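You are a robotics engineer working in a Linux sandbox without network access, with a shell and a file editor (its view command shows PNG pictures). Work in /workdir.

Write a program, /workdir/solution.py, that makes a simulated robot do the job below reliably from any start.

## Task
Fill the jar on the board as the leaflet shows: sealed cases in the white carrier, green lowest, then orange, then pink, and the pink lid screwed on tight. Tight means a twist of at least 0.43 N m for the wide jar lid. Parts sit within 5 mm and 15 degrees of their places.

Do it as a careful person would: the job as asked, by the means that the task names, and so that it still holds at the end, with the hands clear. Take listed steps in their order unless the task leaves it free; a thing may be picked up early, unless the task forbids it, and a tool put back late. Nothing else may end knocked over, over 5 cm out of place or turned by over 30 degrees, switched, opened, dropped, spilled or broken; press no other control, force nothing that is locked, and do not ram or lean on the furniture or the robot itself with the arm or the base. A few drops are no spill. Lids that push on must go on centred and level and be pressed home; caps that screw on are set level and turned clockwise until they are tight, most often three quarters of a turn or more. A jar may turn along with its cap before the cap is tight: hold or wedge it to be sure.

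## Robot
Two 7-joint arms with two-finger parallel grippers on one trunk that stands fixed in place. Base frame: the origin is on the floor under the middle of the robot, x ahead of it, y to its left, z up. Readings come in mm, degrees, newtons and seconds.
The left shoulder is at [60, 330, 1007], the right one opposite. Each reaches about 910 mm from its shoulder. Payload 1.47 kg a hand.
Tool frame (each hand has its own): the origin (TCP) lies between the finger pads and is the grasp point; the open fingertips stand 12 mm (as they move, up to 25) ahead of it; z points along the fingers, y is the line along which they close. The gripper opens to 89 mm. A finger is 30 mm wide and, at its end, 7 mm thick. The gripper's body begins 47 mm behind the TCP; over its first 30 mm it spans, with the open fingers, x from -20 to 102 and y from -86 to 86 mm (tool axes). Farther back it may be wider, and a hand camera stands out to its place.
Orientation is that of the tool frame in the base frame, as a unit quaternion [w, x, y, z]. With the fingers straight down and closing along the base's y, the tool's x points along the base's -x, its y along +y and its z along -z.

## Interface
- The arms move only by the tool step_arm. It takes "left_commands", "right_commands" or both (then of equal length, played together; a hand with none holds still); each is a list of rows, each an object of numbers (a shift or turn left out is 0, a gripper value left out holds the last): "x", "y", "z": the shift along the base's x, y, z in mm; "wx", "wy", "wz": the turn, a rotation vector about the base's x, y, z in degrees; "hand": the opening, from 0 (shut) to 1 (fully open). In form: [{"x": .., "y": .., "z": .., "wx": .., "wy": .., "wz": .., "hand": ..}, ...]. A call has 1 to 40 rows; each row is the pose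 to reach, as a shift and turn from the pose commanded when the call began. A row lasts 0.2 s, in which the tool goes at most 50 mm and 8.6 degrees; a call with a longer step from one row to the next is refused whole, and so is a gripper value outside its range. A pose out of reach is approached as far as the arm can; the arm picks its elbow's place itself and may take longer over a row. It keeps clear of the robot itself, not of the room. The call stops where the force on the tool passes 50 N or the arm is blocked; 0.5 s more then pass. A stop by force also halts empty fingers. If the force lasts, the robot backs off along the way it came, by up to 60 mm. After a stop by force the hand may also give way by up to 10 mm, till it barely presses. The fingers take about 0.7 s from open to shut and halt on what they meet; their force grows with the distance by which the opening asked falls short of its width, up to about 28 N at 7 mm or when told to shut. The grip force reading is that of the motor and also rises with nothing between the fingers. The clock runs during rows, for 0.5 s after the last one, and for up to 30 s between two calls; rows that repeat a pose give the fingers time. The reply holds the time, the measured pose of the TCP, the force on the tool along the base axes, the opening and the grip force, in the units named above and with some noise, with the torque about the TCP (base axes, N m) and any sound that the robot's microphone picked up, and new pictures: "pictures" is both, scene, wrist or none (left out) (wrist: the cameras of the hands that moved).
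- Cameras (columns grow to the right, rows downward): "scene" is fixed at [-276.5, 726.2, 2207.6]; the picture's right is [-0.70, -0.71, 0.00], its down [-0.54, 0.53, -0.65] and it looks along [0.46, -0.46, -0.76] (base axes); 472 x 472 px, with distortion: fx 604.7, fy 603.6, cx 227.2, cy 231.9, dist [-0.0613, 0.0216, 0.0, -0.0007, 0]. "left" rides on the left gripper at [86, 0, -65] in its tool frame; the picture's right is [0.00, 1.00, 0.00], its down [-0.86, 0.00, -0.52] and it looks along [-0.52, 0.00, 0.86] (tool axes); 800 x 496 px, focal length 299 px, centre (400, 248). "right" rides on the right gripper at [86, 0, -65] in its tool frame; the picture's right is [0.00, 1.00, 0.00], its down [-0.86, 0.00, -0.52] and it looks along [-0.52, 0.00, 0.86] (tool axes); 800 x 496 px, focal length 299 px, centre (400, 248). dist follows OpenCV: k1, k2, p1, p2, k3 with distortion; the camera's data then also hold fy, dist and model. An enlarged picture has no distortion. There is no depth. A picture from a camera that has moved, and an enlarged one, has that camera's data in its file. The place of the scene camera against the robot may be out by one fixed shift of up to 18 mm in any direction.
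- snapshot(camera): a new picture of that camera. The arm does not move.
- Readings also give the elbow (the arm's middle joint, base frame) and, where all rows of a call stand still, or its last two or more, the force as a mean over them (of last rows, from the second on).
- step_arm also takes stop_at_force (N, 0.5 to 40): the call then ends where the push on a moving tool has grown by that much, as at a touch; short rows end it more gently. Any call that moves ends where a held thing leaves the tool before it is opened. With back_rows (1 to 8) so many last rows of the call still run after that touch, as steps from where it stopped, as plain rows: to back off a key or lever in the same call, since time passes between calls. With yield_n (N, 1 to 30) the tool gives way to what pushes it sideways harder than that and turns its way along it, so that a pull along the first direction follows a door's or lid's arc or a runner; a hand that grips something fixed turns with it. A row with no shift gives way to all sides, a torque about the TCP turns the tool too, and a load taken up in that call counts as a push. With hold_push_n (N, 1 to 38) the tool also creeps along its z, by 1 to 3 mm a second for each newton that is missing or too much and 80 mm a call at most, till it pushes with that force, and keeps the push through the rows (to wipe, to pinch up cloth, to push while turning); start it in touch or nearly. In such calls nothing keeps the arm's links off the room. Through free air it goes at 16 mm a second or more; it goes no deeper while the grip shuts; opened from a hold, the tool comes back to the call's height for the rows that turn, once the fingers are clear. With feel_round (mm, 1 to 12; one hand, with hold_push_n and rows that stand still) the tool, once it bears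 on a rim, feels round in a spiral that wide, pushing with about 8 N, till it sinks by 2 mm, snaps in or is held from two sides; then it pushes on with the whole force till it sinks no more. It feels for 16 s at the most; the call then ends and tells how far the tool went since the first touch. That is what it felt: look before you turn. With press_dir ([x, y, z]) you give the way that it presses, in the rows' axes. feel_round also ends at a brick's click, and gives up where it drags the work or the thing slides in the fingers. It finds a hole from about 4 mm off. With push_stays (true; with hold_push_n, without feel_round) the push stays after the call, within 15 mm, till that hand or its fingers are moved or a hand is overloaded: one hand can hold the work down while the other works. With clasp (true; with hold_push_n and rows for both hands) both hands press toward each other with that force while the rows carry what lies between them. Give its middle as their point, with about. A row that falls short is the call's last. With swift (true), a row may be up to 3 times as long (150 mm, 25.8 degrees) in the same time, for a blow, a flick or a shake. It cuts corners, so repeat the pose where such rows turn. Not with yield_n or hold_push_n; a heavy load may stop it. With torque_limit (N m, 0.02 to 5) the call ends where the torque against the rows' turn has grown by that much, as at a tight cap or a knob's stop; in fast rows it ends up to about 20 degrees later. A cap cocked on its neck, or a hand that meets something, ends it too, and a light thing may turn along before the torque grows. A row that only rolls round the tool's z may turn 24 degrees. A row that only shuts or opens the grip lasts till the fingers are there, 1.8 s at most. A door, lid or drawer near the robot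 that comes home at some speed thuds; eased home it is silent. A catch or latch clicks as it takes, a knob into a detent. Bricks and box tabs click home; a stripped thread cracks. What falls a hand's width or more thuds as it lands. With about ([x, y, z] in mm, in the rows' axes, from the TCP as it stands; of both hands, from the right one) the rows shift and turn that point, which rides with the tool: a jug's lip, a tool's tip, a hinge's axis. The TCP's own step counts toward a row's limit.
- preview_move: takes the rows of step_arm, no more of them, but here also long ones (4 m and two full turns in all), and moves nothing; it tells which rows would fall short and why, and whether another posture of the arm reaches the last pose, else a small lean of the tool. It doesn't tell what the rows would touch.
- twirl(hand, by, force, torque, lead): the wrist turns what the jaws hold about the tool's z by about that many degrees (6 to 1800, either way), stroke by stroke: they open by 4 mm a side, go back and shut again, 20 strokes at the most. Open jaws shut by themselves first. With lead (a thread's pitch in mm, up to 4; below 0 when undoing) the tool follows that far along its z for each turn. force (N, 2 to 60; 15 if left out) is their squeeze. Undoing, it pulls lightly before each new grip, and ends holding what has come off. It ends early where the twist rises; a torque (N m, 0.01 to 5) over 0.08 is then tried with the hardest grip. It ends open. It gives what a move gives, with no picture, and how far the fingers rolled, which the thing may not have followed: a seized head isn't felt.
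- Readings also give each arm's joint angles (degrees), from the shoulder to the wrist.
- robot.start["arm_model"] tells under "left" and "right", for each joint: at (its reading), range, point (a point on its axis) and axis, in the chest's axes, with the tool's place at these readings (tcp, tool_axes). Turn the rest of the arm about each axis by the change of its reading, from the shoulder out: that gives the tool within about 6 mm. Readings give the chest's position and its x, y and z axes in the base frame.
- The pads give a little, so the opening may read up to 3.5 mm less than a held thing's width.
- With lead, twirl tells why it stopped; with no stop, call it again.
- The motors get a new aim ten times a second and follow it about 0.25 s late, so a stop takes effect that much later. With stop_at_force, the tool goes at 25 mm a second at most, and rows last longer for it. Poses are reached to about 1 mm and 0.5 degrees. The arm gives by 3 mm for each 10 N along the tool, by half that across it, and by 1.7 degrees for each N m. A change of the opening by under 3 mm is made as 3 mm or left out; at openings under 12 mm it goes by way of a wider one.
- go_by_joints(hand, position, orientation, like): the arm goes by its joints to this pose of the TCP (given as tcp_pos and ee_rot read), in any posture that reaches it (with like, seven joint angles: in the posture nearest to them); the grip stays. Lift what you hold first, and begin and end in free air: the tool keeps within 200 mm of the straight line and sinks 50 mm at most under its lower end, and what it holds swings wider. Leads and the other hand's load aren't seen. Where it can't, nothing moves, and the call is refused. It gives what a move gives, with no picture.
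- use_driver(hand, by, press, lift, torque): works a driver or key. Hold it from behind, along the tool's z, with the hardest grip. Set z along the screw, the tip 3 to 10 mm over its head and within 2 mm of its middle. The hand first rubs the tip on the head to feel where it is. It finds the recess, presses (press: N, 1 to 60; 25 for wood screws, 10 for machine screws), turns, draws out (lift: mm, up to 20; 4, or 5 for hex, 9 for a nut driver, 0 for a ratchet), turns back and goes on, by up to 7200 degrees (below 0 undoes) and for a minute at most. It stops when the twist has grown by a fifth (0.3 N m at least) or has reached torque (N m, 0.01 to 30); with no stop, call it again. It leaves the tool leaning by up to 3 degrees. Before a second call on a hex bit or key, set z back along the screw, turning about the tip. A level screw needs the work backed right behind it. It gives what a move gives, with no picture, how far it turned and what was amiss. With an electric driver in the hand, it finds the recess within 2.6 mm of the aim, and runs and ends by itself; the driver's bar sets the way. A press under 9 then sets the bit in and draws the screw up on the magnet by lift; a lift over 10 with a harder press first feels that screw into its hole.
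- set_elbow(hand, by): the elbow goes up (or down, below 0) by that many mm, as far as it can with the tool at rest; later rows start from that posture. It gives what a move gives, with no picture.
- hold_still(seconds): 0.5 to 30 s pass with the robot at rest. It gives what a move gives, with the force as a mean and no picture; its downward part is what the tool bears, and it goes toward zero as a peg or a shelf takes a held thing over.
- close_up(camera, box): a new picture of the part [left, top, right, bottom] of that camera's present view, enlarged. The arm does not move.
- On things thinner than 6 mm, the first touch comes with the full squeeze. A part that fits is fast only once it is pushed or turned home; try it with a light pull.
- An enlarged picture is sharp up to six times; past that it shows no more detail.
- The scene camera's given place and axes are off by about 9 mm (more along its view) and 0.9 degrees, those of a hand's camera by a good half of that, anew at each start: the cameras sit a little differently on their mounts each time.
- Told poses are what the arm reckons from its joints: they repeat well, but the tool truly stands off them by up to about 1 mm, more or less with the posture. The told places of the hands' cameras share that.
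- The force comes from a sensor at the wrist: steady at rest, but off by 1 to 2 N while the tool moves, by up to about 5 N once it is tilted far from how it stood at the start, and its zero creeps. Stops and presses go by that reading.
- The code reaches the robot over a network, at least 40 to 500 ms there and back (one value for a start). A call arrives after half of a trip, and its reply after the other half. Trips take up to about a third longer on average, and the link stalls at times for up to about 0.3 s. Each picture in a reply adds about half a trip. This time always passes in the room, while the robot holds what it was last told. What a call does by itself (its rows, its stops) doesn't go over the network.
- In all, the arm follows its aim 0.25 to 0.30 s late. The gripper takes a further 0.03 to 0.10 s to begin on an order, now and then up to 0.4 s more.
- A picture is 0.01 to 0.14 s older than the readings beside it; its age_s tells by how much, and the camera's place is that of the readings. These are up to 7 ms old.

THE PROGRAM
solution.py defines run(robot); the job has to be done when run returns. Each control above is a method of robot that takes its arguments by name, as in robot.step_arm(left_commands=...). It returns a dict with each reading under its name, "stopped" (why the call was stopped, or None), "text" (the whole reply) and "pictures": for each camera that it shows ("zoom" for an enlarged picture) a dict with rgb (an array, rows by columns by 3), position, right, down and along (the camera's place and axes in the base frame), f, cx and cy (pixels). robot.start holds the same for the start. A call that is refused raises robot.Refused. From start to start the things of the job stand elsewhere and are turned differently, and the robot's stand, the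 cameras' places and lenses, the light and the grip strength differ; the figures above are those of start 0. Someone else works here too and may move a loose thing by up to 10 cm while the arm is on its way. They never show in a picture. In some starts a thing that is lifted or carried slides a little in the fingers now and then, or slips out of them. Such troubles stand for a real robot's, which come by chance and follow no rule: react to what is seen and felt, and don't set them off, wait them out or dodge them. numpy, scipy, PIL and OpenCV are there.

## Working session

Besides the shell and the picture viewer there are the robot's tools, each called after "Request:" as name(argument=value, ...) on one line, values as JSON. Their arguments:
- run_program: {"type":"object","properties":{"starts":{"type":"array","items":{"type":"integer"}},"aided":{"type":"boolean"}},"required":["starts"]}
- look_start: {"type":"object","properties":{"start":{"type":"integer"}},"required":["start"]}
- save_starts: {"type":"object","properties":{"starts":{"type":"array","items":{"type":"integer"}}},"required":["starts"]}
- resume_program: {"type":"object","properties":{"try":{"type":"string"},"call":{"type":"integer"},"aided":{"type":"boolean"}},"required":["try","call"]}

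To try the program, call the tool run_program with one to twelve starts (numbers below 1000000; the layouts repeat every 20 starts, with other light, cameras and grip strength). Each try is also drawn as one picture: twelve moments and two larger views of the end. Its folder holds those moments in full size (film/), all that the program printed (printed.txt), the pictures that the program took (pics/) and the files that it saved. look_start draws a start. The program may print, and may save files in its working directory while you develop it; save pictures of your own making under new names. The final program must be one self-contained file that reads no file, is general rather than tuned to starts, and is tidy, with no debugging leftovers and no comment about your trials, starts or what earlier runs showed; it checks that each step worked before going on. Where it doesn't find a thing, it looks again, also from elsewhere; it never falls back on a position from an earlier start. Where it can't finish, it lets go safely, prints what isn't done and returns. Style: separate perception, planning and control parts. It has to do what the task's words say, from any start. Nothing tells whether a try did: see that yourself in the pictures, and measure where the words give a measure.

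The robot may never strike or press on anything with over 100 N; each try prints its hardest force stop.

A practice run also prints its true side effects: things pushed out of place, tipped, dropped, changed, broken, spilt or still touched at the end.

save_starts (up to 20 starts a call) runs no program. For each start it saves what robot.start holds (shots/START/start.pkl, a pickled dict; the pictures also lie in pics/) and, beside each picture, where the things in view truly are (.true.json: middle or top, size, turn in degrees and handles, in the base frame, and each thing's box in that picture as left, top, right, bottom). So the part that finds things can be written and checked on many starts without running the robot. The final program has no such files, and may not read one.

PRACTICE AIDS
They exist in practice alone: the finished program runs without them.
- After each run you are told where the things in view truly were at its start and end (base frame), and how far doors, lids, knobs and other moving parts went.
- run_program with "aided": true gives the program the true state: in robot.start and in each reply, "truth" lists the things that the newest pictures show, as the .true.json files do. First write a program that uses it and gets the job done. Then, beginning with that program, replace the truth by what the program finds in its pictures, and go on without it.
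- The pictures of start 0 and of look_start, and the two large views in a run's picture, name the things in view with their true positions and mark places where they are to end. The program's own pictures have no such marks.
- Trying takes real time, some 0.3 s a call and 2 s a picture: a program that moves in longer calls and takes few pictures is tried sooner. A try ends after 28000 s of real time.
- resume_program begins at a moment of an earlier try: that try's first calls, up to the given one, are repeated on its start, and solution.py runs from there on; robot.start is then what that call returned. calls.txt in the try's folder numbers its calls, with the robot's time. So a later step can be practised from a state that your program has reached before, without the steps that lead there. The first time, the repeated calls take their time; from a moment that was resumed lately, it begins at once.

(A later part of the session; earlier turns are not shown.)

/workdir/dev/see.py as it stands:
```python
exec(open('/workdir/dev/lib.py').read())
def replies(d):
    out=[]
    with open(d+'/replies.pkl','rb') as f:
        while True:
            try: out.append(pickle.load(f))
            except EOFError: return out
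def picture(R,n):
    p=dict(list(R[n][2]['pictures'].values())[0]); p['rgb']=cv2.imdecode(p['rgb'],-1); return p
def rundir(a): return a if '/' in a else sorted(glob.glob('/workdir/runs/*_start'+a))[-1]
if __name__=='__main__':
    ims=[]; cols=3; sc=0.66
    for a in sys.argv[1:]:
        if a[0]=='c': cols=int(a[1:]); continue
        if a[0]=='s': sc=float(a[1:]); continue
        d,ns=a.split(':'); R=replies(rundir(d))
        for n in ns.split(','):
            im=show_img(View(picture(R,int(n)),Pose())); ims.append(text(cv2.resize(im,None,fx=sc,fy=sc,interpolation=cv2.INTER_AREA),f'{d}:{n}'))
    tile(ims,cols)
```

```bash
cd /workdir; grep -v -E "drift|spot|go_b" runs/026_start602/log.txt | cut -c1-215 | sed -n '1,/^\[258/p' | grep -v "r step  .*open\|l step  .*open"; python3 dev/see.py 602:$(grep -E "close_up" runs/026_start602/calls.txt | awk '{print $1}' | head -0)1 >/dev/null 2>&1; grep -c . runs/026_start602/calls.txt; head -3 runs/026_start602/calls.txt
```

```text
[165   0.0] ===== recover
[167 288.6]    find_carrier_in_jar sup 0.64 [-0.2  2.5  4.1] yaw -179.0 tilt 0.0
[167 288.6]    BAYS 5 o0: -7° 0.0 -2.3 z0.0 t1 s0.91 l0.75 | o1: 12° 1.4 -2.2 z-0.1 t1 s0.79 l0.74 | g2: -4° -0.9 2.2 z0.1 t1 s0.70 l0.02
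[167 288.6]    fit_jar sup 0.58 [437.6 -38.3 761.4] yaw -0.3 tilt 0.0
[167 288.6]    CARRIER [-0.3 -2.3  0.3] yaw 1.1 tilt 0.0 off
[175 307.0]    fit ['carrier'] sup 0.60 [437.5 -36.3 766.1] yaw -179.3 tilt 0.0 moved [-0.3 -0.3  0.4  0.   0.  -0.1]
[175 307.0]    carve orange 4 free 64024 odd 14456
[175 307.0]    find_stray sup 0.19 [-20.4   3.1  36.9] yaw 4.9 tilt 84.5
[175 307.0]    STRAY orange [457.9 -39.2 803.1] axis [-0.99, 0.03, 0.1] truth []
[175 307.0] ===== lift_carrier
[175 307.0]    plan lifting 0.1s ('right', 'carrier', '[437.5 -36.3 766.1] yaw -179.3 tilt 0.0', 'grip', 'w 16 slant 0 tip [ 0.  0. 72.]', 'bay', None, 'goal', '[305.1 -37.6 761.4] yaw 0.0 tilt 0.0')
[177 316.8]    fit ['carrier'] sup 0.67 [437.8 -36.3 765.8] yaw -179.3 tilt 0.0 moved [ 0.3  0.1 -0.3  0.  -0.   0. ]
[180 320.7] r step touch [437.7 -36.1 862.8] err [-0.1  0.2  0.1 -0.2 -0.3 -0.3] open 34.0 F [-0.1, -0.3, 0.0] T [0.07, -0.03, -0.02] j7 -156  
[182 326.6] r step touch [438.3 -36.5 960.9] err [ 0.5 -0.2  0.2 -0.1 -0.2  0.2] open 15.6 F [-0.2, -0.1, -0.8] T [0.04, -0.04, 0.0] j7 -158  
[186 333.8]    find_held sup 0.88 [ 0.9  0.1 96.2] yaw 17.6 tilt 179.9
[187 336.0] r step touch [303.5 -37.8 865.7] err [-0.6  0.2  0.1 -0.1  0.  -0.1] open 15.6 F [0.0, 0.0, -0.8] T [0.02, -0.01, 0.0] j7 34  
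[188 337.3] r step touch [304.  -37.9 858.6] err [-0.1  0.1  2.5 -0.1  0.  -0.1] open 15.6 F [-0.2, -0.4, 0.2] T [0.07, -0.06, -0.01] j7 34 stopped in row 2 (right hand): the force on the tool changed by as muc 
[190 340.2] ===== take_off_stray
[192 345.0]    fit ['carrier'] sup 0.81 [306.1 -36.9 761.9] yaw -0.1 tilt 0.1 moved [ 1.2  0.8 -0.5  0.  -0.  -0. ]
[192 345.0]    BAYS 5 o0: -6° -0.8 -2.0 z-0.0 t0 s0.77 l0.75 | o1: 11° 0.1 -0.2 z0.0 t0 s0.73 l0.75 | g2: -5° -0.4 2.6 z-0.1 t1 s0.64 l0.66
[200 357.1]    fit ['carrier'] sup 0.63 [305.8 -36.7 762.4] yaw -0.1 tilt 0.1 moved [-0.4  0.2  0.5  0.   0.   0.1]
[200 357.1]    carve orange 4 free 84592 odd 31032
[200 357.1]    find_stray sup 0.50 [-33.6   4.4  20.9] yaw 52.4 tilt 75.2
[200 357.1]    STRAY orange [272.2 -32.2 783.2] axis [0.53, 0.81, 0.25] truth [([270.0, -36.0, 782.0], -107.0, 90)]
[200 357.1]    plan unpacking 1.6s None
[200 357.1] PRINT Trouble: no way was found to take the stray orange case.
[200 357.1] ===== recover
[202 363.9]    find_carrier_in_jar sup 0.13 [2.6 3.1 4.1] yaw -127.7 tilt 0.0
[202 363.9]    fit_jar sup 0.58 [437.9 -38.5 761.3] yaw -0.3 tilt 0.0
[202 363.9] ===== take_off_stray
[204 372.7]    fit ['carrier'] sup 0.82 [305.9 -36.7 761.9] yaw -0.2 tilt 0.1 moved [ 0.2  0.  -0.4  0.  -0.  -0.1]
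[204 372.7]    BAYS 5 o0: -5° -0.8 -2.1 z-0.0 t0 s0.77 l0.75 | o1: 11° 0.2 -0.3 z-0.1 t1 s0.72 l0.75 | g2: -5° -0.4 2.6 z-0.1 t1 s0.63 l0.66
[212 385.0]    fit ['carrier'] sup 0.69 [305.7 -36.7 762.3] yaw -0.1 tilt 0.1 moved [-0.2 -0.   0.4  0.  -0.   0.1]
[212 385.0]    carve orange 4 free 85256 odd 31576
[212 385.0]    find_stray sup 0.59 [-35.    2.2  19.7] yaw 51.7 tilt 86.8
[212 385.0]    STRAY orange [270.7 -34.4 782. ] axis [0.57, 0.82, 0.05] truth [([270.0, -36.0, 782.0], -107.0, 90)]
[212 385.0]    plan unpacking 1.5s ('left', 'orange', '[270.7 -34.4 782. ] yaw 51.5 tilt 86.9', 'grip', 'w 35 slant 5 tip [-1.5  0.  -6. ]', 'bay', None, 'goal', '[ 275.9 -117.6  778.6] yaw 0.0 tilt 90.0')
[217 401.7] l step touch [263.3 -41.3 839.7] err [-1.8 -1.8 32.2 -0.4 -1.2  0.1] open 38.8 F [-0.3, 0.2, 1.9] T [0.07, 0.03, 0.03] j7 -54 stopped in row 2 (left hand): the force on the tool changed by as much 
[217 401.7] PRINT Trouble: the fingers met something on their way to the orange case on the carrier.
[217 401.7] ===== recover
[221 407.2]    find_carrier_in_jar sup 0.18 [ 3.9 -0.2  4.1] yaw 132.1 tilt 0.0
[221 407.2]    fit_jar sup 0.52 [436.  -39.5 761.1] yaw -0.6 tilt 0.0
[221 407.2] ===== take_off_stray
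[223 415.9]    fit ['carrier'] sup 0.80 [306.2 -40.5 761.8] yaw 0.4 tilt 0.1 moved [ 0.5 -3.8 -0.5  0.  -0.   0.5]
[223 415.9]    BAYS 5 o0: -5° -0.6 -1.8 z-0.3 t1 s0.77 l0.73 | o1: 11° 0.6 -0.4 z-0.2 t1 s0.79 l0.72 | g2: -5° -0.9 2.5 z-0.0 t0 s0.67 l0.68
[231 432.8]    fit ['carrier'] sup 0.67 [306.1 -40.2 762.1] yaw 0.5 tilt 0.1 moved [-0.1  0.4  0.3  0.   0.   0.1]
[231 432.8]    carve orange 4 free 85168 odd 30184
[231 432.8]    find_stray sup 0.60 [-35.2   2.   19.6] yaw 52.1 tilt 88.5
[231 432.8]    STRAY orange [270.9 -38.4 781.6] axis [0.56, 0.83, 0.02] truth [([271.0, -38.0, 782.0], -72.0, 90)]
[231 432.8]    plan unpacking 1.7s ('left', 'orange', '[270.9 -38.4 781.6] yaw 52.5 tilt 88.6', 'grip', 'w 35 slant 4 tip [-1.9  0.  -7. ]', 'bay', None, 'goal', '[275.3  42.1 778.4] yaw 0.0 tilt 90.0')
[235 443.8] l step touch [265.6 -44.3 807.8] err [ 0.3 -0.5  0.1  0.1  0.1  0.1] open 39.2 F [0.0, 0.1, 0.0] T [0.0, 0.02, 0.02] j7 124  
[237 446.9] l step touch [263.6 -43.3 838.4] err [ 0.3 -0.   0.7  0.1  0.1  0.1] open 35.2 F [0.2, 0.5, -0.2] T [-0.04, 0.04, 0.01] j7 123  
[241 452.1]    find_held sup 0.61 [ 6.2 -0.2 26.2] yaw -178.6 tilt 87.3
[242 454.2] l step touch [267.4  42.7 812.4] err [-0.4 -0.2  0.1  0.1 -0.1 -0.2] open 35.2 F [0.3, 0.2, 0.3] T [0.0, 0.07, 0.01] j7 56  
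[243 455.6] l step touch [267.7  42.1 804.3] err [-0.1 -0.8  1.5 -0.1 -0.1 -0.2] open 35.2 F [0.2, 0.0, 0.7] T [0.01, 0.04, 0.02] j7 56 stopped in row 2 (left hand): the force on the tool changed by as much 
[246 458.4] ===== take_off_stray
[249 463.5]    fit ['carrier'] sup 0.84 [306.3 -40.3 761.8] yaw 0.4 tilt 0.1 moved [ 0.2 -0.1 -0.3  0.  -0.  -0.1]
[249 463.5]    BAYS 5 o0: -5° -0.7 -1.8 z-0.1 t1 s0.75 l0.72 | o1: 10° 0.6 -0.0 z-0.3 t1 s0.78 l0.72 | g2: -5° -0.8 2.4 z0.1 t1 s0.73 l0.67
[257 480.5]    fit ['carrier'] sup 0.71 [306.1 -40.2 762. ] yaw 0.5 tilt 0.1 moved [-0.2  0.1  0.2  0.  -0.   0.1]
[257 480.5]    carve orange 4 free 54760 odd 3960
[257 480.5]    find_stray sup 0.18 [-32.1  68.4  23.1] yaw 71.1 tilt 95.0
[257 480.5]    STRAY orange [273.5  28.  784.9] axis [-0.99, -0.06, -0.09] truth []
[257 480.5]    plan unpacking 2.0s None
[257 480.5] PRINT Trouble: no way was found to take the stray orange case.
[257 480.5] ===== recover
[259 492.7]    find_carrier_in_jar sup 0.13 [-1.4  1.   3.9] yaw -151.2 tilt 0.0
[259 492.7]    fit_jar sup 0.50 [436.6 -39.3 761.2] yaw -0.6 tilt 0.0
[259 492.7] ===== take_off_stray
[261 501.4]    fit ['carrier'] sup 0.84 [306.1 -40.5 761.6] yaw 0.4 tilt 0.1 moved [-0.  -0.3 -0.4  0.  -0.  -0.1]
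[261 501.4]    BAYS 5 o0: -5° -0.7 -1.6 z0.1 t1 s0.75 l0.74 | o1: 10° 0.6 -0.1 z-0.3 t1 s0.78 l0.72 | g2: -6° -0.8 2.5 z0.0 t1 s0.73 l0.68
[269 518.2]    fit ['carrier'] sup 0.69 [305.9 -40.2 762.1] yaw 0.5 tilt 0.1 moved [-0.2  0.3  0.5  0.  -0.   0.1]
[269 518.2]    carve orange 4 free 54712 odd 4192
[269 518.2]    find_stray sup 0.14 [-30.4  67.4  25.6] yaw 33.9 tilt 74.5
[269 518.2]    STRAY orange [275.   27.  787.6] axis [0.96, -0.02, 0.27] truth []
[269 518.2]    plan unpacking 2.7s None
[269 518.2] PRINT Trouble: no way was found to take the stray orange case.
[269 518.2] ===== recover
[271 531.0]    find_carrier_in_jar sup 0.15 [ 3.9 -0.7  4. ] yaw -179.5 tilt 0.0
[271 531.0]    fit_jar sup 0.51 [436.5 -39.5 761. ] yaw -0.5 tilt 0.0
[271 531.0] ===== take_off_stray
[273 539.6]    fit ['carrier'] sup 0.84 [306.2 -40.3 761.7] yaw 0.4 tilt 0.1 moved [ 0.3 -0.2 -0.4  0.  -0.  -0.1]
[273 539.6]    BAYS 5 o0: -5° -0.6 -1.8 z-0.2 t1 s0.75 l0.72 | o1: 10° 0.5 -0.0 z-0.4 t1 s0.79 l0.72 | g2: -5° -0.9 2.4 z0.1 t0 s0.73 l0.67
[281 557.0]    fit ['carrier'] sup 0.70 [306.1 -40.  762.1] yaw 0.4 tilt 0.1 moved [-0.1  0.3  0.4  0.  -0.   0.1]
[281 557.0]    carve orange 4 free 54760 odd 4296
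[281 557.0]    find_stray sup 0.15 [-30.8  68.4  25.8] yaw 30.9 tilt 74.7
[281 557.0]    STRAY orange [274.8  28.1 787.7] axis [0.96, -0.03, 0.26] truth []
[281 557.0]    plan unpacking 2.0s None
[281 557.0] PRINT Trouble: no way was found to take the stray orange case.
[281 557.0] ===== recover
[283 568.6]    find_carrier_in_jar sup 0.13 [ 3.8 -0.6  4. ] yaw 159.5 tilt 0.0
[283 568.6]    fit_jar sup 0.51 [436.4 -39.5 761. ] yaw -0.5 tilt 0.0
[283 568.6] ===== take_off_stray
[285 577.0]    fit ['carrier'] sup 0.82 [306.4 -40.6 761.7] yaw 0.3 tilt 0.1 moved [ 0.3 -0.5 -0.5  0.  -0.  -0.1]
[285 577.0]    BAYS 5 o0: -5° -0.6 -1.8 z-0.2 t1 s0.76 l0.72 | o1: 10° 0.5 -0.1 z-0.3 t1 s0.78 l0.72 | g2: -5° -0.9 2.5 z0.0 t1 s0.73 l0.68
[293 594.0]    fit ['carrier'] sup 0.68 [306.2 -40.  762.1] yaw 0.6 tilt 0.1 moved [-0.2  0.6  0.4  0.   0.   0.3]
[293 594.0]    carve orange 4 free 54760 odd 4296
[293 594.0]    find_stray sup 0.16 [-30.9  67.3  26.1] yaw 31.4 tilt 74.6
[293 594.0]    STRAY orange [274.6  27.  788.1] axis [0.96, -0.04, 0.27] truth []
[293 594.0]    plan unpacking 2.7s None
[293 594.0] PRINT Trouble: no way was found to take the stray orange case.
[293 594.0] ===== recover
[295 606.7]    find_carrier_in_jar sup 0.15 [3.9 0.1 4.1] yaw 171.9 tilt 0.0
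[295 606.7]    fit_jar sup 0.52 [436.2 -39.5 761. ] yaw -0.6 tilt 0.0
[295 606.7] ===== take_off_stray
[297 615.5]    fit ['carrier'] sup 0.83 [306.2 -40.4 761.6] yaw 0.4 tilt 0.1 moved [-0.  -0.5 -0.5  0.  -0.  -0.2]
[297 615.5]    BAYS 5 o0: -5° -0.7 -1.6 z0.0 t1 s0.75 l0.75 | o1: 10° 0.5 -0.0 z-0.4 t1 s0.79 l0.72 | g2: -5° -0.9 2.5 z0.0 t1 s0.73 l0.69
[305 632.6]    fit ['carrier'] sup 0.71 [306. -40. 762.] yaw 0.5 tilt 0.1 moved [-0.1  0.4  0.4  0.  -0.   0.1]
[305 632.6]    carve orange 4 free 55360 odd 4392
[305 632.6]    find_stray sup 0.17 [-32.  68.  23.] yaw 69.7 tilt 94.7
[305 632.6]    STRAY orange [273.5  27.8 784.9] axis [-1.0, -0.06, -0.08] truth []
[305 632.6]    plan unpacking 2.4s None
[305 632.6] PRINT Trouble: no way was found to take the stray orange case.
[305 632.6] ===== recover
[307 645.1]    find_carrier_in_jar sup 0.15 [ 4.1 -0.4  4. ] yaw 149.5 tilt 0.0
[307 645.1]    fit_jar sup 0.51 [436.2 -39.5 761. ] yaw -0.8 tilt 0.0
[307 645.1] ===== take_off_stray
[309 654.0]    fit ['carrier'] sup 0.83 [306.2 -40.5 761.6] yaw 0.4 tilt 0.1 moved [ 0.1 -0.5 -0.4  0.  -0.  -0.1]
[309 654.0]    BAYS 5 o0: -5° -0.6 -1.8 z-0.2 t1 s0.76 l0.71 | o1: 10° 0.6 -0.0 z-0.3 t1 s0.78 l0.72 | g2: -6° -0.8 2.5 z0.0 t1 s0.73 l0.67
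[317 671.2]    fit ['carrier'] sup 0.71 [306.  -40.1 762.1] yaw 0.5 tilt 0.1 moved [-0.1  0.4  0.5  0.   0.   0.1]
[317 671.2]    carve orange 4 free 55024 odd 4160
[317 671.2]    find_stray sup 0.17 [-32.1  68.1  23.4] yaw 72.7 tilt 94.8
[317 671.2]    STRAY orange [273.4  27.8 785.4] axis [-0.99, -0.06, -0.08] truth []
[317 671.2]    plan unpacking 2.1s None
[317 671.2] PRINT Trouble: no way was found to take the stray orange case.
[317 671.2] ===== recover
[319 683.4]    find_carrier_in_jar sup 0.16 [4.1 0.3 4.1] yaw 179.5 tilt 0.0
[319 683.4]    fit_jar sup 0.51 [436.5 -39.9 760.9] yaw -0.8 tilt 0.0
[319 683.4] ===== take_off_stray
[321 692.2]    fit ['carrier'] sup 0.84 [306.3 -40.3 761.7] yaw 0.4 tilt 0.1 moved [ 0.2 -0.2 -0.4  0.  -0.  -0.1]
[321 692.2]    BAYS 5 o0: -5° -0.7 -1.8 z-0.2 t1 s0.75 l0.74 | o1: 10° 0.6 -0.0 z-0.3 t1 s0.78 l0.72 | g2: -5° -0.9 2.4 z0.1 t1 s0.73 l0.68
[329 709.4]    fit ['carrier'] sup 0.68 [305.9 -40.2 762. ] yaw 0.5 tilt 0.1 moved [-0.4  0.1  0.4  0.   0.   0.1]
[329 709.4]    carve orange 4 free 55000 odd 4264
[329 709.4]    find_stray sup 0.17 [-31.9  68.3  23.4] yaw 72.1 tilt 94.9
[329 709.4]    STRAY orange [273.3  27.9 785.3] axis [-0.99, -0.06, -0.09] truth []
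[329 709.4]    plan unpacking 2.1s None
[329 709.4] PRINT Trouble: no way was found to take the stray orange case.
[329 709.4] ===== recover
[331 721.7]    find_carrier_in_jar sup 0.16 [ 3.6 -0.1  4.1] yaw -179.9 tilt 0.0
[331 721.7]    fit_jar sup 0.53 [436.1 -39.5 760.9] yaw -0.8 tilt 0.0
331
1 1.3 s go_by_joints
2 3.1 s go_by_joints
3 3.2 s snapshot
```

```bash
cd /workdir; wc -l src/*.py; cat build.sh; cat src/k_job.py
```

```text
   162 src/a_geometry.py
    98 src/b_parts.py
   186 src/c_core.py
    35 src/d_calib.py
    95 src/e_models.py
   291 src/f_find.py
   187 src/g_scene.py
    64 src/h_reach.py
   296 src/i_plan.py
   136 src/j_control.py
   510 src/k_job.py
  2060 total
#!/bin/bash
# usage: build.sh [final | extra.py]
cd /workdir
python3 - "$@" <<'P'
import sys,glob
s='\n\n\n'.join(open(f).read().strip('\n') for f in sorted(glob.glob('src/*.py')))+'\n'
if sys.argv[1:]!=['final']:
    s+=open('dev/debug.py').read()
    for f in sys.argv[1:]: s+='\n'+open(f).read()
open('solution.py','w').write(s); compile(s,'solution.py','exec'); print(len(s.splitlines()),'lines')
P
# =====================================================================================
# The job
# =====================================================================================

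# Places for the left hand, mirrored for the right: to look for the board, and to wait.
FIRST_LOOKOUTS = [(330, 170, 1100), (450, 170, 1130), (400, 280, 1080)]
PARKING = (280, 390, 1280)
# Places over the board to look from: arm, x and y in the board's frame, turn of the hand against the arm.
LOOKOUTS = [("left", (-50, 130), 25), ("right", (-50, -130), 25), ("right", (-90, -250), 90),
            ("left", (-90, 250), 90), ("left", (-20, 60), 160), ("right", (-60, -60), 160)]
# How often each step may be taken, and how many searches may be in vain.
TRIES = {"survey": 3, "recover": 40, "place_carrier": 16, "pack_case": 50, "lift_carrier": 10, "take_off_stray": 14,
         "set_right": 10, "centre_carrier": 2, "close_jar": 6}
VAIN_SEARCHES = 4


class Job:
    def __init__(self, robot):
        start = robot.start
        chest = Pose(start["chest position"], np.transpose(start["chest axes"]))
        self.chains = {name: Chain(start["arm_model"][name], chest) for name in SIDES}
        self.arms = {name: Arm(robot, name) for name in SIDES}
        self.arm = self.arms["right"]  # the one at work; the other is parked
        self.scene = Scene()
        self.planner = Planner(self.scene, self.chains)
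        self.tried, self.vain_searches = collections.Counter(), 0
        self.surveyed = self.tight = self.troubled = False

    # ---- Getting about ---------------------------------------------------------------

    def travel(self, arm, goal):
        points = hand_wires(round(arm.opening))
        if arm.held:
            points = np.r_[points, arm.grip.local(arm.held.part.wires)]
        route = goal and self.planner.route(arm.name, arm.joints, goal, points)
        if not route:
            raise Trouble(f"the {arm.name} arm has no free way")
        for pose, joints in route:
            arm.swing(pose, joints)

    def downward(self, arm, place, swivel, pitch=0.0):
        """The tool pointing down at a place, swivelled outward from the line of its arm."""
        yaw = bearing(place - self.chains[arm.name].shoulder) + SIDES[arm.name] * swivel
        return Pose(place, turn([0, 0, yaw]) @ DOWN @ turn([0, pitch, 0]))

    def park(self, arm):
        goal = self.downward(arm, np.multiply(PARKING, [1, SIDES[arm.name], 1]), 60)
        if not arm.aim.near(goal, 10, 10):
            self.travel(arm, goal)

    def send(self, name, goal, opening):
        """Put an arm to work at or near a pose in free air, with the other one parked."""
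        for arm in self.arms.values():
            if arm.name != name:
                self.park(arm)
        self.arm = self.arms[name]
        if goal is None or not self.arm.aim.near(goal, 30, 25):
            self.travel(self.arm, goal)
        self.arm.set_opening(opening)

    def hover_for(self, move):
        """Send the arm of a move over its thing; returns that pose."""
        if move is None:
            raise Trouble("no way was found to reach the jar")
        hover = self.planner.hover(move.arm, move.thing.part, move.grip, move.thing.pose)
        self.send(move.arm, hover, move.thing.part.opening)
        return hover

    def arm_order(self):
        return sorted(SIDES, key=lambda name: name != self.arm.name)

    def rise(self):
        """Go straight up to the height of travel."""
        arm = self.arm
        clear = arm.aim.backed(STAND_OFF)
        hang = overhang(arm.held.part, arm.grip) if arm.held else 0.0
        top = self.planner.raised(arm.name, upright(clear) if slant(clear) > 8 else clear, hang)
        top = top or clear.at_height(self.scene.board.p[2] + HOVER)
        if clear.p[2] < top.p[2]:
            arm.glide(clear, top)
        elif arm.aim.p[2] < top.p[2] - 5:
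            arm.glide(clear)

    # ---- Looking ---------------------------------------------------------------------

    def find_board(self):
        for place in FIRST_LOOKOUTS:
            for arm in sorted(self.arms.values(), key=lambda arm: abs(arm.pose.p[1])):
                goal = self.downward(arm, np.multiply(place, [1, SIDES[arm.name], 1]), 30)
                arm.swing(goal, self.chains[arm.name].solve(goal))
                arm.set_opening(FULL_OPENING)
            fit = find_board([arm.look() for arm in self.arms.values()])
            if fit.support > FAINT:
                return fit.pose
        raise Trouble("the board with the jar was not found")

    def look_out(self, name, place, swivel):
        goal = self.downward(self.arms[name], self.scene.board.apply([*place, 250]), swivel, 12)
        self.send(name, self.chains[name].leaned_in(goal, goal.p, 24), FULL_OPENING)
        view = self.arm.look()
        view.board_chroma = self.arm.board_chroma = board_chroma(view, self.scene.board)
        return view

    def survey(self):
        """Find the board, then the jar closely from two sides, and all that lies about."""
        self.scene.board = self.find_board()
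        wide, close = [], []
        for lookout in LOOKOUTS[:2]:
            wide.append(self.look_out(*lookout))
            close.append(self.arm.look_at(self.scene.board.apply(45 * UP), 95))
        fit = fit_jar(close, fit_jar(wide, self.scene.board, (5, 5, 5, 0, 0, 1)).pose)
        if fit.support < FAINT:
            raise Trouble("the jar was not seen clearly")
        self.scene.board = fit.pose
        for view in wide:
            self.scene.update(view)
        self.surveyed = True

    def search(self, kind):
        """The loose things of a kind; where none is known, they are looked for from place after place."""
        for lookout in LOOKOUTS:
            if not self.scene.lying(kind):
                self.scene.update(self.look_out(*lookout))
                self.scene.margin = 150.0
        if not self.scene.lying(kind):
            self.vain_searches += 1
            if kind in LAYERS and self.vain_searches == 2:  # it may be hidden in the jar
                self.scene.stray = np.zeros(3)
            raise Trouble(f"no {Thing(kind, None).name} was found")
        return sorted(self.scene.lying(kind), key=lambda thing: np.linalg.norm(thing.pose.p - self.arm.pose.p))

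    def gauge_grip(self, view):
        """See anew how the thing sits in the fingers, if it shows clearly; returns whether it did."""
        arm = self.arm
        fit = find_held(view.within(arm.pose), self.scene.model(arm.held.kind), arm.grip.inverse())
        if fit.support > SURE:
            arm.grip, arm.held.pose = fit.pose.inverse(), arm.pose * fit.pose
        return fit.support > SURE

    def gauge_jar(self, view):
        """See anew where the jar stands, if enough of it shows; returns whether it did."""
        fit = fit_jar([view], self.scene.board, (3, 3, 1, 0, 0, 1))
        if fit.support > FAINT:
            self.scene.board = fit.pose
        return fit.support > FAINT

    def gauge_carrier(self, views, carrier, play=2.5):
        model = self.scene.model("carrier")
        fit = model.fit(views, carrier.pose, (play, play, 0.7, 0, 0, 4), WIDE_REACHES if play > 3 else FAIR_REACHES)
        if fit.support < LIKELY:
            self.scene.forget(carrier)
            raise Trouble("the carrier is not seen where it was")
        carrier.pose = fit.pose

    def gauge_lid(self):
        """See how the lid sits on the jar; returns its pose in the board's frame."""
        board = self.scene.board
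        fit = find_lid_on_jar(self.arm.look_at(board.apply(JAR_HEIGHT * UP), 80).within(board))
        if fit.support < LIKELY:
            raise Trouble("the lid is not seen on the jar")
        self.scene.lid = Thing("lid", board * fit.pose)
        return fit.pose

    def inspect(self, carrier):
        """See, from over it, how the carrier stands and how its topmost cases lie."""
        view = self.arm.look_at(carrier.middle, 66)
        self.gauge_carrier([view], carrier, 2.5 if self.scene.carrier else 6.0)
        self.scene.read_bays(view, carrier)

    def look_for_stray(self, carrier):
        """Look at the carrier from all round; returns the case that lies amiss on it, or None."""
        views = []
        for pose in self.planner.viewpoints(self.arm.name, carrier.pose.p):
            self.travel(self.arm, pose)
            views.append(self.arm.look_at(carrier.middle, 75))
        if len(views) < 2:
            raise Trouble("the carrier can't be seen from all round")
        self.gauge_carrier(views, carrier)
        return self.scene.read_stray(views, carrier)

    def look_into_jar(self):
        scene = self.scene
        self.hover_for(next(self.planner.holds(Thing("carrier", scene.board * CARRIER_SEATS[0]), self.arm_order()), None))
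        view = self.arm.look_at(scene.board.apply(60 * UP), 85)
        scene.read_jar(view)
        if scene.carrier and not scene.lid:
            self.gauge_jar(view.behind(scene.solids(scene.carrier)))
        elif not scene.lid and not self.gauge_jar(view):
            self.surveyed = False
            raise Trouble("the jar is not seen where it was")

    # ---- Taking and leaving ----------------------------------------------------------

    def approach(self, kind, plan):
        """Hover over a thing of this kind that was just seen to be there; returns the move planned for it."""
        things, confirmed = self.search(kind), False
        for _ in range(4):
            move = plan(things)
            if move is None:
                for thing in things:
                    self.scene.forget(thing)
                raise Trouble(f"no way was found to take the {things[0].name}")
            hover = self.hover_for(move)
            if confirmed:
                return move, hover
            self.scene.update(self.arm.look(), within=260, expected=move.thing)
            confirmed = any(np.linalg.norm(seen.pose.p - move.thing.pose.p) < 30 for seen in self.scene.lying(kind))
            if confirmed and kind in LAYERS:
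                case = self.search(kind)[0]
                self.scene.update(self.arm.look_at(case.middle, 42), kinds=[kind], expected=case)
            things = self.search(kind)[:1]
        raise Trouble(f"the {things[0].name} is not seen in the same place twice")

    def close_in(self, move):
        """Go from just before a thing till it is between the fingers."""
        tool = move.thing.pose * move.grip
        self.arm.glide(tool.backed(STAND_OFF - 12))
        if self.arm.feel(tool, 6) > 2.5:
            raise Blocked(f"the fingers met something on their way to the {move.thing.name}")

    def take(self, kind, plan):
        """Pick up a loose thing of this kind; returns the move planned for it."""
        move, hover = self.approach(kind, plan)
        arm, thing, way = self.arm, move.thing, [hover]
        try:
            for _ in range(3):
                arm.glide(*way, (thing.pose * move.grip).backed(STAND_OFF))
                view = arm.look_at(thing.middle, thing.part.radius + 8)
                fit = self.scene.model(kind).fit([view], thing.pose, (3, 3, 3, 6, 6, 5))
                if fit.support < SURE:
                    raise Trouble(f"the {thing.name} is no longer where it was seen")
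                believed, thing.pose, way = thing.pose, fit.pose.levelled() if fit.pose.tilt < 3.5 else fit.pose, []
                if (not self.planner.has_room(thing, thing.pose * move.grip, 0.5)
                        or move.bay is not None and sealed(view, kind, thing.pose) < 0.05):
                    raise Trouble(f"the {thing.name} lies otherwise than it seemed")
                if thing.pose.near(believed, 3.5, 6):
                    break
            self.close_in(move)
            arm.seize(thing, move.grip)
        except Blocked:
            self.planner.failed.append((arm.name, thing.pose * move.grip))
            raise
        finally:
            self.scene.forget(thing)
        arm.glide(arm.aim.backed(STAND_OFF), hover)
        return move

    def bring(self, goal):
        """Carry the held thing till it hovers over a pose."""
        hover = self.planner.hover(self.arm.name, self.arm.held.part, self.arm.grip, goal)
        self.travel(self.arm, hover)
        return hover

    def bring_to_jar(self, goal):
        """Carry the held carrier or lid to just over the jar's mouth; returns the goal as seen from there."""
        arm, seat = self.arm, self.scene.board.inverse() * goal
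        self.bring(goal)
        view = arm.look_at(self.scene.board.apply(90 * UP), 100)
        if not self.gauge_grip(view) and arm.held.part is CARRIER:  # the lid is checked once it lies on the jar
            raise Trouble("the carrier has shifted in the fingers")
        self.gauge_jar(view.behind(self.scene.solids(arm.held)))
        arm.glide(self.planner.over_mouth(arm.name, arm.held.part, arm.grip, self.scene.board * seat))
        return self.scene.board * seat

    def lay_down(self, rest):
        """Leave the held thing on the board, where it will rest in this pose."""
        arm = self.arm
        hover = self.bring(rest)
        arm.glide((rest * arm.grip).backed(STAND_OFF))
        self.gauge_grip(arm.look_at(arm.held.middle, arm.held.part.radius + 15))
        tool = rest * arm.grip
        if arm.feel(tool.shifted(8 * UP), 4) < 2.5:
            arm.feel(tool.shifted(-1.5 * UP), 4)
        self.scene.loose.insert(0, arm.release(arm.held.part.opening))
        arm.glide(arm.aim.backed(STAND_OFF), hover)

    def get_clear(self):
        """End with an empty hand, clear of everything."""
        arm = self.arm
        self.rise()
        if arm.held:
            rest = next(self.planner.rests(arm.name, arm.held, arm.grip, [np.eye(3)], 12), None)
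            if rest is None:
                raise Trouble(f"there is no room to put the {arm.held.name} down")
            self.lay_down(rest)

    # ---- The carrier -----------------------------------------------------------------

    def place_carrier(self):
        seats = [self.scene.board * seat for seat in CARRIER_SEATS]
        move = self.take("carrier", lambda things: self.planner.knob_move(things[0], seats, self.arm_order()))
        self.stand_carrier(self.bring_to_jar(move.goal))

    def stand_carrier(self, seat):
        """Lower the held carrier onto the jar's floor and leave it there."""
        arm = self.arm
        if arm.feel((seat * arm.grip).shifted(-1.5 * UP), 4) > 6:
            raise Trouble("the carrier did not go down into the jar")
        self.scene.carrier = arm.release(CARRIER.opening)
        self.rise()
        self.look_into_jar()

    def seize_carrier(self, move):
        """Take hold of the carrier in the jar."""
        self.hover_for(move)
        self.gauge_carrier([self.arm.look_at(move.thing.middle, 66)], move.thing)
        self.arm.glide((move.thing.pose * move.grip).backed(STAND_OFF))
        self.close_in(move)
        self.arm.seize(move.thing, move.grip)
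        self.scene.carrier = None

    def centre_carrier(self):
        self.seize_carrier(next(self.planner.holds(self.scene.carrier, self.arm_order()), None))
        arm, seat = self.arm, self.scene.carrier_seat(self.arm.held.pose)
        arm.glide(arm.aim.shifted(4 * UP), (seat * arm.grip).shifted(4 * UP))
        self.stand_carrier(seat)

    def lift_carrier(self):
        """Stand the carrier on the board, where the fingers can get at all that is on it."""
        scene = self.scene
        focus = scene.stray if scene.stray is not None else scene.packed[scene.to_set_right()[0]].p
        move = self.planner.lifting(focus, self.arm_order())
        self.seize_carrier(move)
        if self.arm.feel(self.arm.aim.shifted(JAR_HEIGHT * UP), 6) > 5:
            raise Trouble("the carrier is stuck in the jar")
        self.rise()
        self.lay_down(move.goal)

    # ---- The cases -------------------------------------------------------------------

    def pack_case(self):
        """Put one case into a bay, or else lay it so that it can go in next."""
        scene, planner = self.scene, self.planner
        layer = scene.open_layer()
        colour = LAYERS[layer]
        move = self.take(colour, lambda cases: planner.case_move(cases, layer, self.arm_order()))
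        if move.bay is None:
            self.lay_down(move.goal)
            return
        arm, hover = self.arm, self.bring(move.goal)
        view = arm.look_at(scene.carrier.pose.apply(55 * UP), 66)
        if not (self.gauge_grip(view) and planner.suits_bay(arm.grip)):
            raise Trouble(f"the {colour} case has shifted in the fingers")
        self.gauge_carrier([view.behind(scene.solids(arm.held))], scene.carrier)
        seat = scene.seat(layer, move.bay)
        mouth = planner.over_mouth(arm.name, CASE, arm.grip, seat)
        arm.glide(mouth)
        if arm.feel(planner.in_bay(arm.grip, seat), 4) > 5:
            raise Trouble(f"the {colour} case did not go down its bay")
        arm.release(CASE_WIDTH + 4.5)
        arm.glide(mouth, hover)
        self.inspect(scene.carrier)
        if (layer, move.bay) not in scene.packed:
            raise Trouble(f"the {colour} case is not seen in its bay")
        if scene.full():
            self.look_into_jar()

    def visit_carrier(self):
        """Inspect the carrier, which stands on the board; returns it."""
        carrier = self.search("carrier")[0]
        self.hover_for(next(self.planner.holds(carrier, self.arm_order()), None))
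        self.inspect(carrier)
        return carrier

    def unpack(self, move):
        """Take a case off the carrier and lay it on the board."""
        hover = self.hover_for(move)
        arm, tool = self.arm, move.thing.pose * move.grip
        arm.glide(hover, tool.backed(STAND_OFF))
        if arm.feel(tool, 3) > 2.5:
            self.planner.failed.append((arm.name, tool))
            raise Trouble(f"the fingers met something on their way to the {move.thing.name} on the carrier")
        arm.seize(move.thing, move.grip)
        arm.feel(arm.aim.backed(STAND_OFF), 6)
        arm.glide(tool.backed(STAND_OFF), hover)
        self.lay_down(move.goal)
        self.scene.forget(move.thing)
        self.scene.update(arm.look(), within=200, kinds=[move.thing.kind])

    def take_off_stray(self):
        carrier = self.visit_carrier()
        stray = self.look_for_stray(carrier)
        if stray:
            move = self.planner.unpacking(stray, carrier, self.arm_order())
            if move is None:
                raise Trouble(f"no way was found to take the stray {stray.name}")
            self.unpack(move)

    def set_right(self):
        """Take a crooked case out of its bay or, where there is no room to grip it, turn it with the fingertips."""
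        scene, carrier = self.scene, self.visit_carrier()
        for place in scene.to_set_right()[:1]:
            pressing = self.planner.pressing(carrier, place, self.arm_order())
            pose = scene.packed.pop(place)
            move = self.planner.unpacking(Thing(LAYERS[place[0]], carrier.pose * pose), carrier, self.arm_order())
            if move and not (pressing and pose.near(case_seat(*place), 3.5, 30)):
                self.unpack(move)
            elif pressing:
                self.press(*pressing)
            self.visit_carrier()

    def press(self, name, hover, start, end):
        self.send(name, hover, PRESS_OPENING)
        arm = self.arm
        arm.glide(hover, start.backed(8))
        if arm.feel(start.backed(-3), 3) > 6:
            raise Trouble("the fingers met something on their way to a crooked case")
        arm.rub(end.at_height(arm.aim.p[2]), 5)
        arm.glide(end.backed(STAND_OFF), hover)
        arm.set_opening(CASE.opening)

    # ---- The lid ---------------------------------------------------------------------

    def place_lid(self):
        """Set the lid on the jar's neck; returns the grip, in which the open fingers stay."""
        seats = [self.scene.board * Pose.level(LID_LOOSE * UP, yaw) for yaw in range(0, 360, 30)]
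        move = self.take("lid", lambda things: self.planner.knob_move(things[0], seats, self.arm_order()))
        seat = self.bring_to_jar(move.goal)
        if abs(self.arm.feel((seat * self.arm.grip).shifted(-8 * UP), 5) - 8) > 4:
            raise Trouble("the lid did not go onto the jar's neck")
        self.scene.lid = self.arm.release(LID.opening)
        return self.arm.grip

    def reach_for_lid(self):
        """Bring the open fingers to the knob of the lid on the jar; returns the grip."""
        move = next(self.planner.holds(self.scene.lid, self.arm_order()), None)
        self.hover_for(move)
        self.arm.glide((move.thing.pose * move.grip).backed(STAND_OFF))
        self.close_in(move)
        return move.grip

    def close_jar(self):
        """Screw the lid on; if it sits askew or does not run down its thread, take it off again."""
        grip = self.reach_for_lid() if self.scene.lid else self.place_lid()
        arm, before = self.arm, self.gauge_lid()
        if before.near(Pose(LID_LOOSE * UP), 6.5, 3):
            twist = arm.screw(540, 1.3 * LID_TIGHT, LID_PITCH)
            arm.set_opening(LID.opening)
            after = self.gauge_lid()
            if after.tilt < 1.5 and after.p[2] < max(before.p[2] - 1.5, LID_HOME + 1.5):
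                self.tight = twist > 1.05 * LID_TIGHT
                self.rise()
                return
        arm.screw(-400, 1.0, LID_PITCH)
        if arm.opening < LID.width + 3:
            arm.seize(self.scene.lid, grip)
            self.scene.lid = None
        raise Trouble("the lid did not sit right on the jar")

    # ---- The whole -------------------------------------------------------------------

    def recover(self):
        scene = self.scene
        self.get_clear()
        self.look_into_jar()
        if scene.carrier and scene.unaccounted():
            self.look_for_stray(scene.carrier)

    def agenda(self):
        """The steps that the state of the work calls for. Only the last of them can't be done without."""
        scene = self.scene
        if not self.surveyed:
            return [self.survey]
        if self.troubled:
            return [self.recover]
        if scene.lid:
            return [] if self.tight else [self.close_jar]
        amiss = [self.take_off_stray] * (scene.stray is not None) + [self.set_right] * bool(scene.to_set_right())
        if not scene.carrier:
            return amiss + [self.place_carrier]
        steps = [self.lift_carrier] if any(map(self.may_try, amiss)) else []
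        if not scene.full():
            return steps + [self.pack_case]
        return steps + [self.centre_carrier] * scene.off_centre() + [self.close_jar]

    def may_try(self, step):
        return self.tried[step.__name__] < TRIES[step.__name__] and self.vain_searches < VAIN_SEARCHES

    def attempt(self, step):
        try:
            step()
            self.troubled = False
        except (Trouble, ValueError, cv2.error) as trouble:  # the latter two where a picture gives too little to go on
            print(f"Trouble: {trouble}.")
            self.troubled = True

    def work(self):
        while step := next(filter(self.may_try, self.agenda()), None):
            self.tried[step.__name__] += 1
            self.attempt(step)

    def leave(self):
        if self.scene.board:
            self.get_clear()
            self.park(self.arm)

    def left_undone(self):
        scene = self.scene
        left = [] if scene.carrier else ["the carrier is not in the jar"]
        left += [f"{scene.missing(colour)} {colour} case(s) not packed" for colour in LAYERS if scene.missing(colour)]
        left += [f"a {LAYERS[layer]} case does not sit in its place" for layer, _ in scene.crooked(ALLOWED)]
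        return left if self.tight else left + ["the lid is not screwed on tight"]


def run(robot):
    job = Job(robot)
    job.work()
    job.attempt(job.leave)
    left = job.left_undone()
    print(f"Not done: {'; '.join(left)}." if left else "Done: the jar is filled and its lid is tight.")
```

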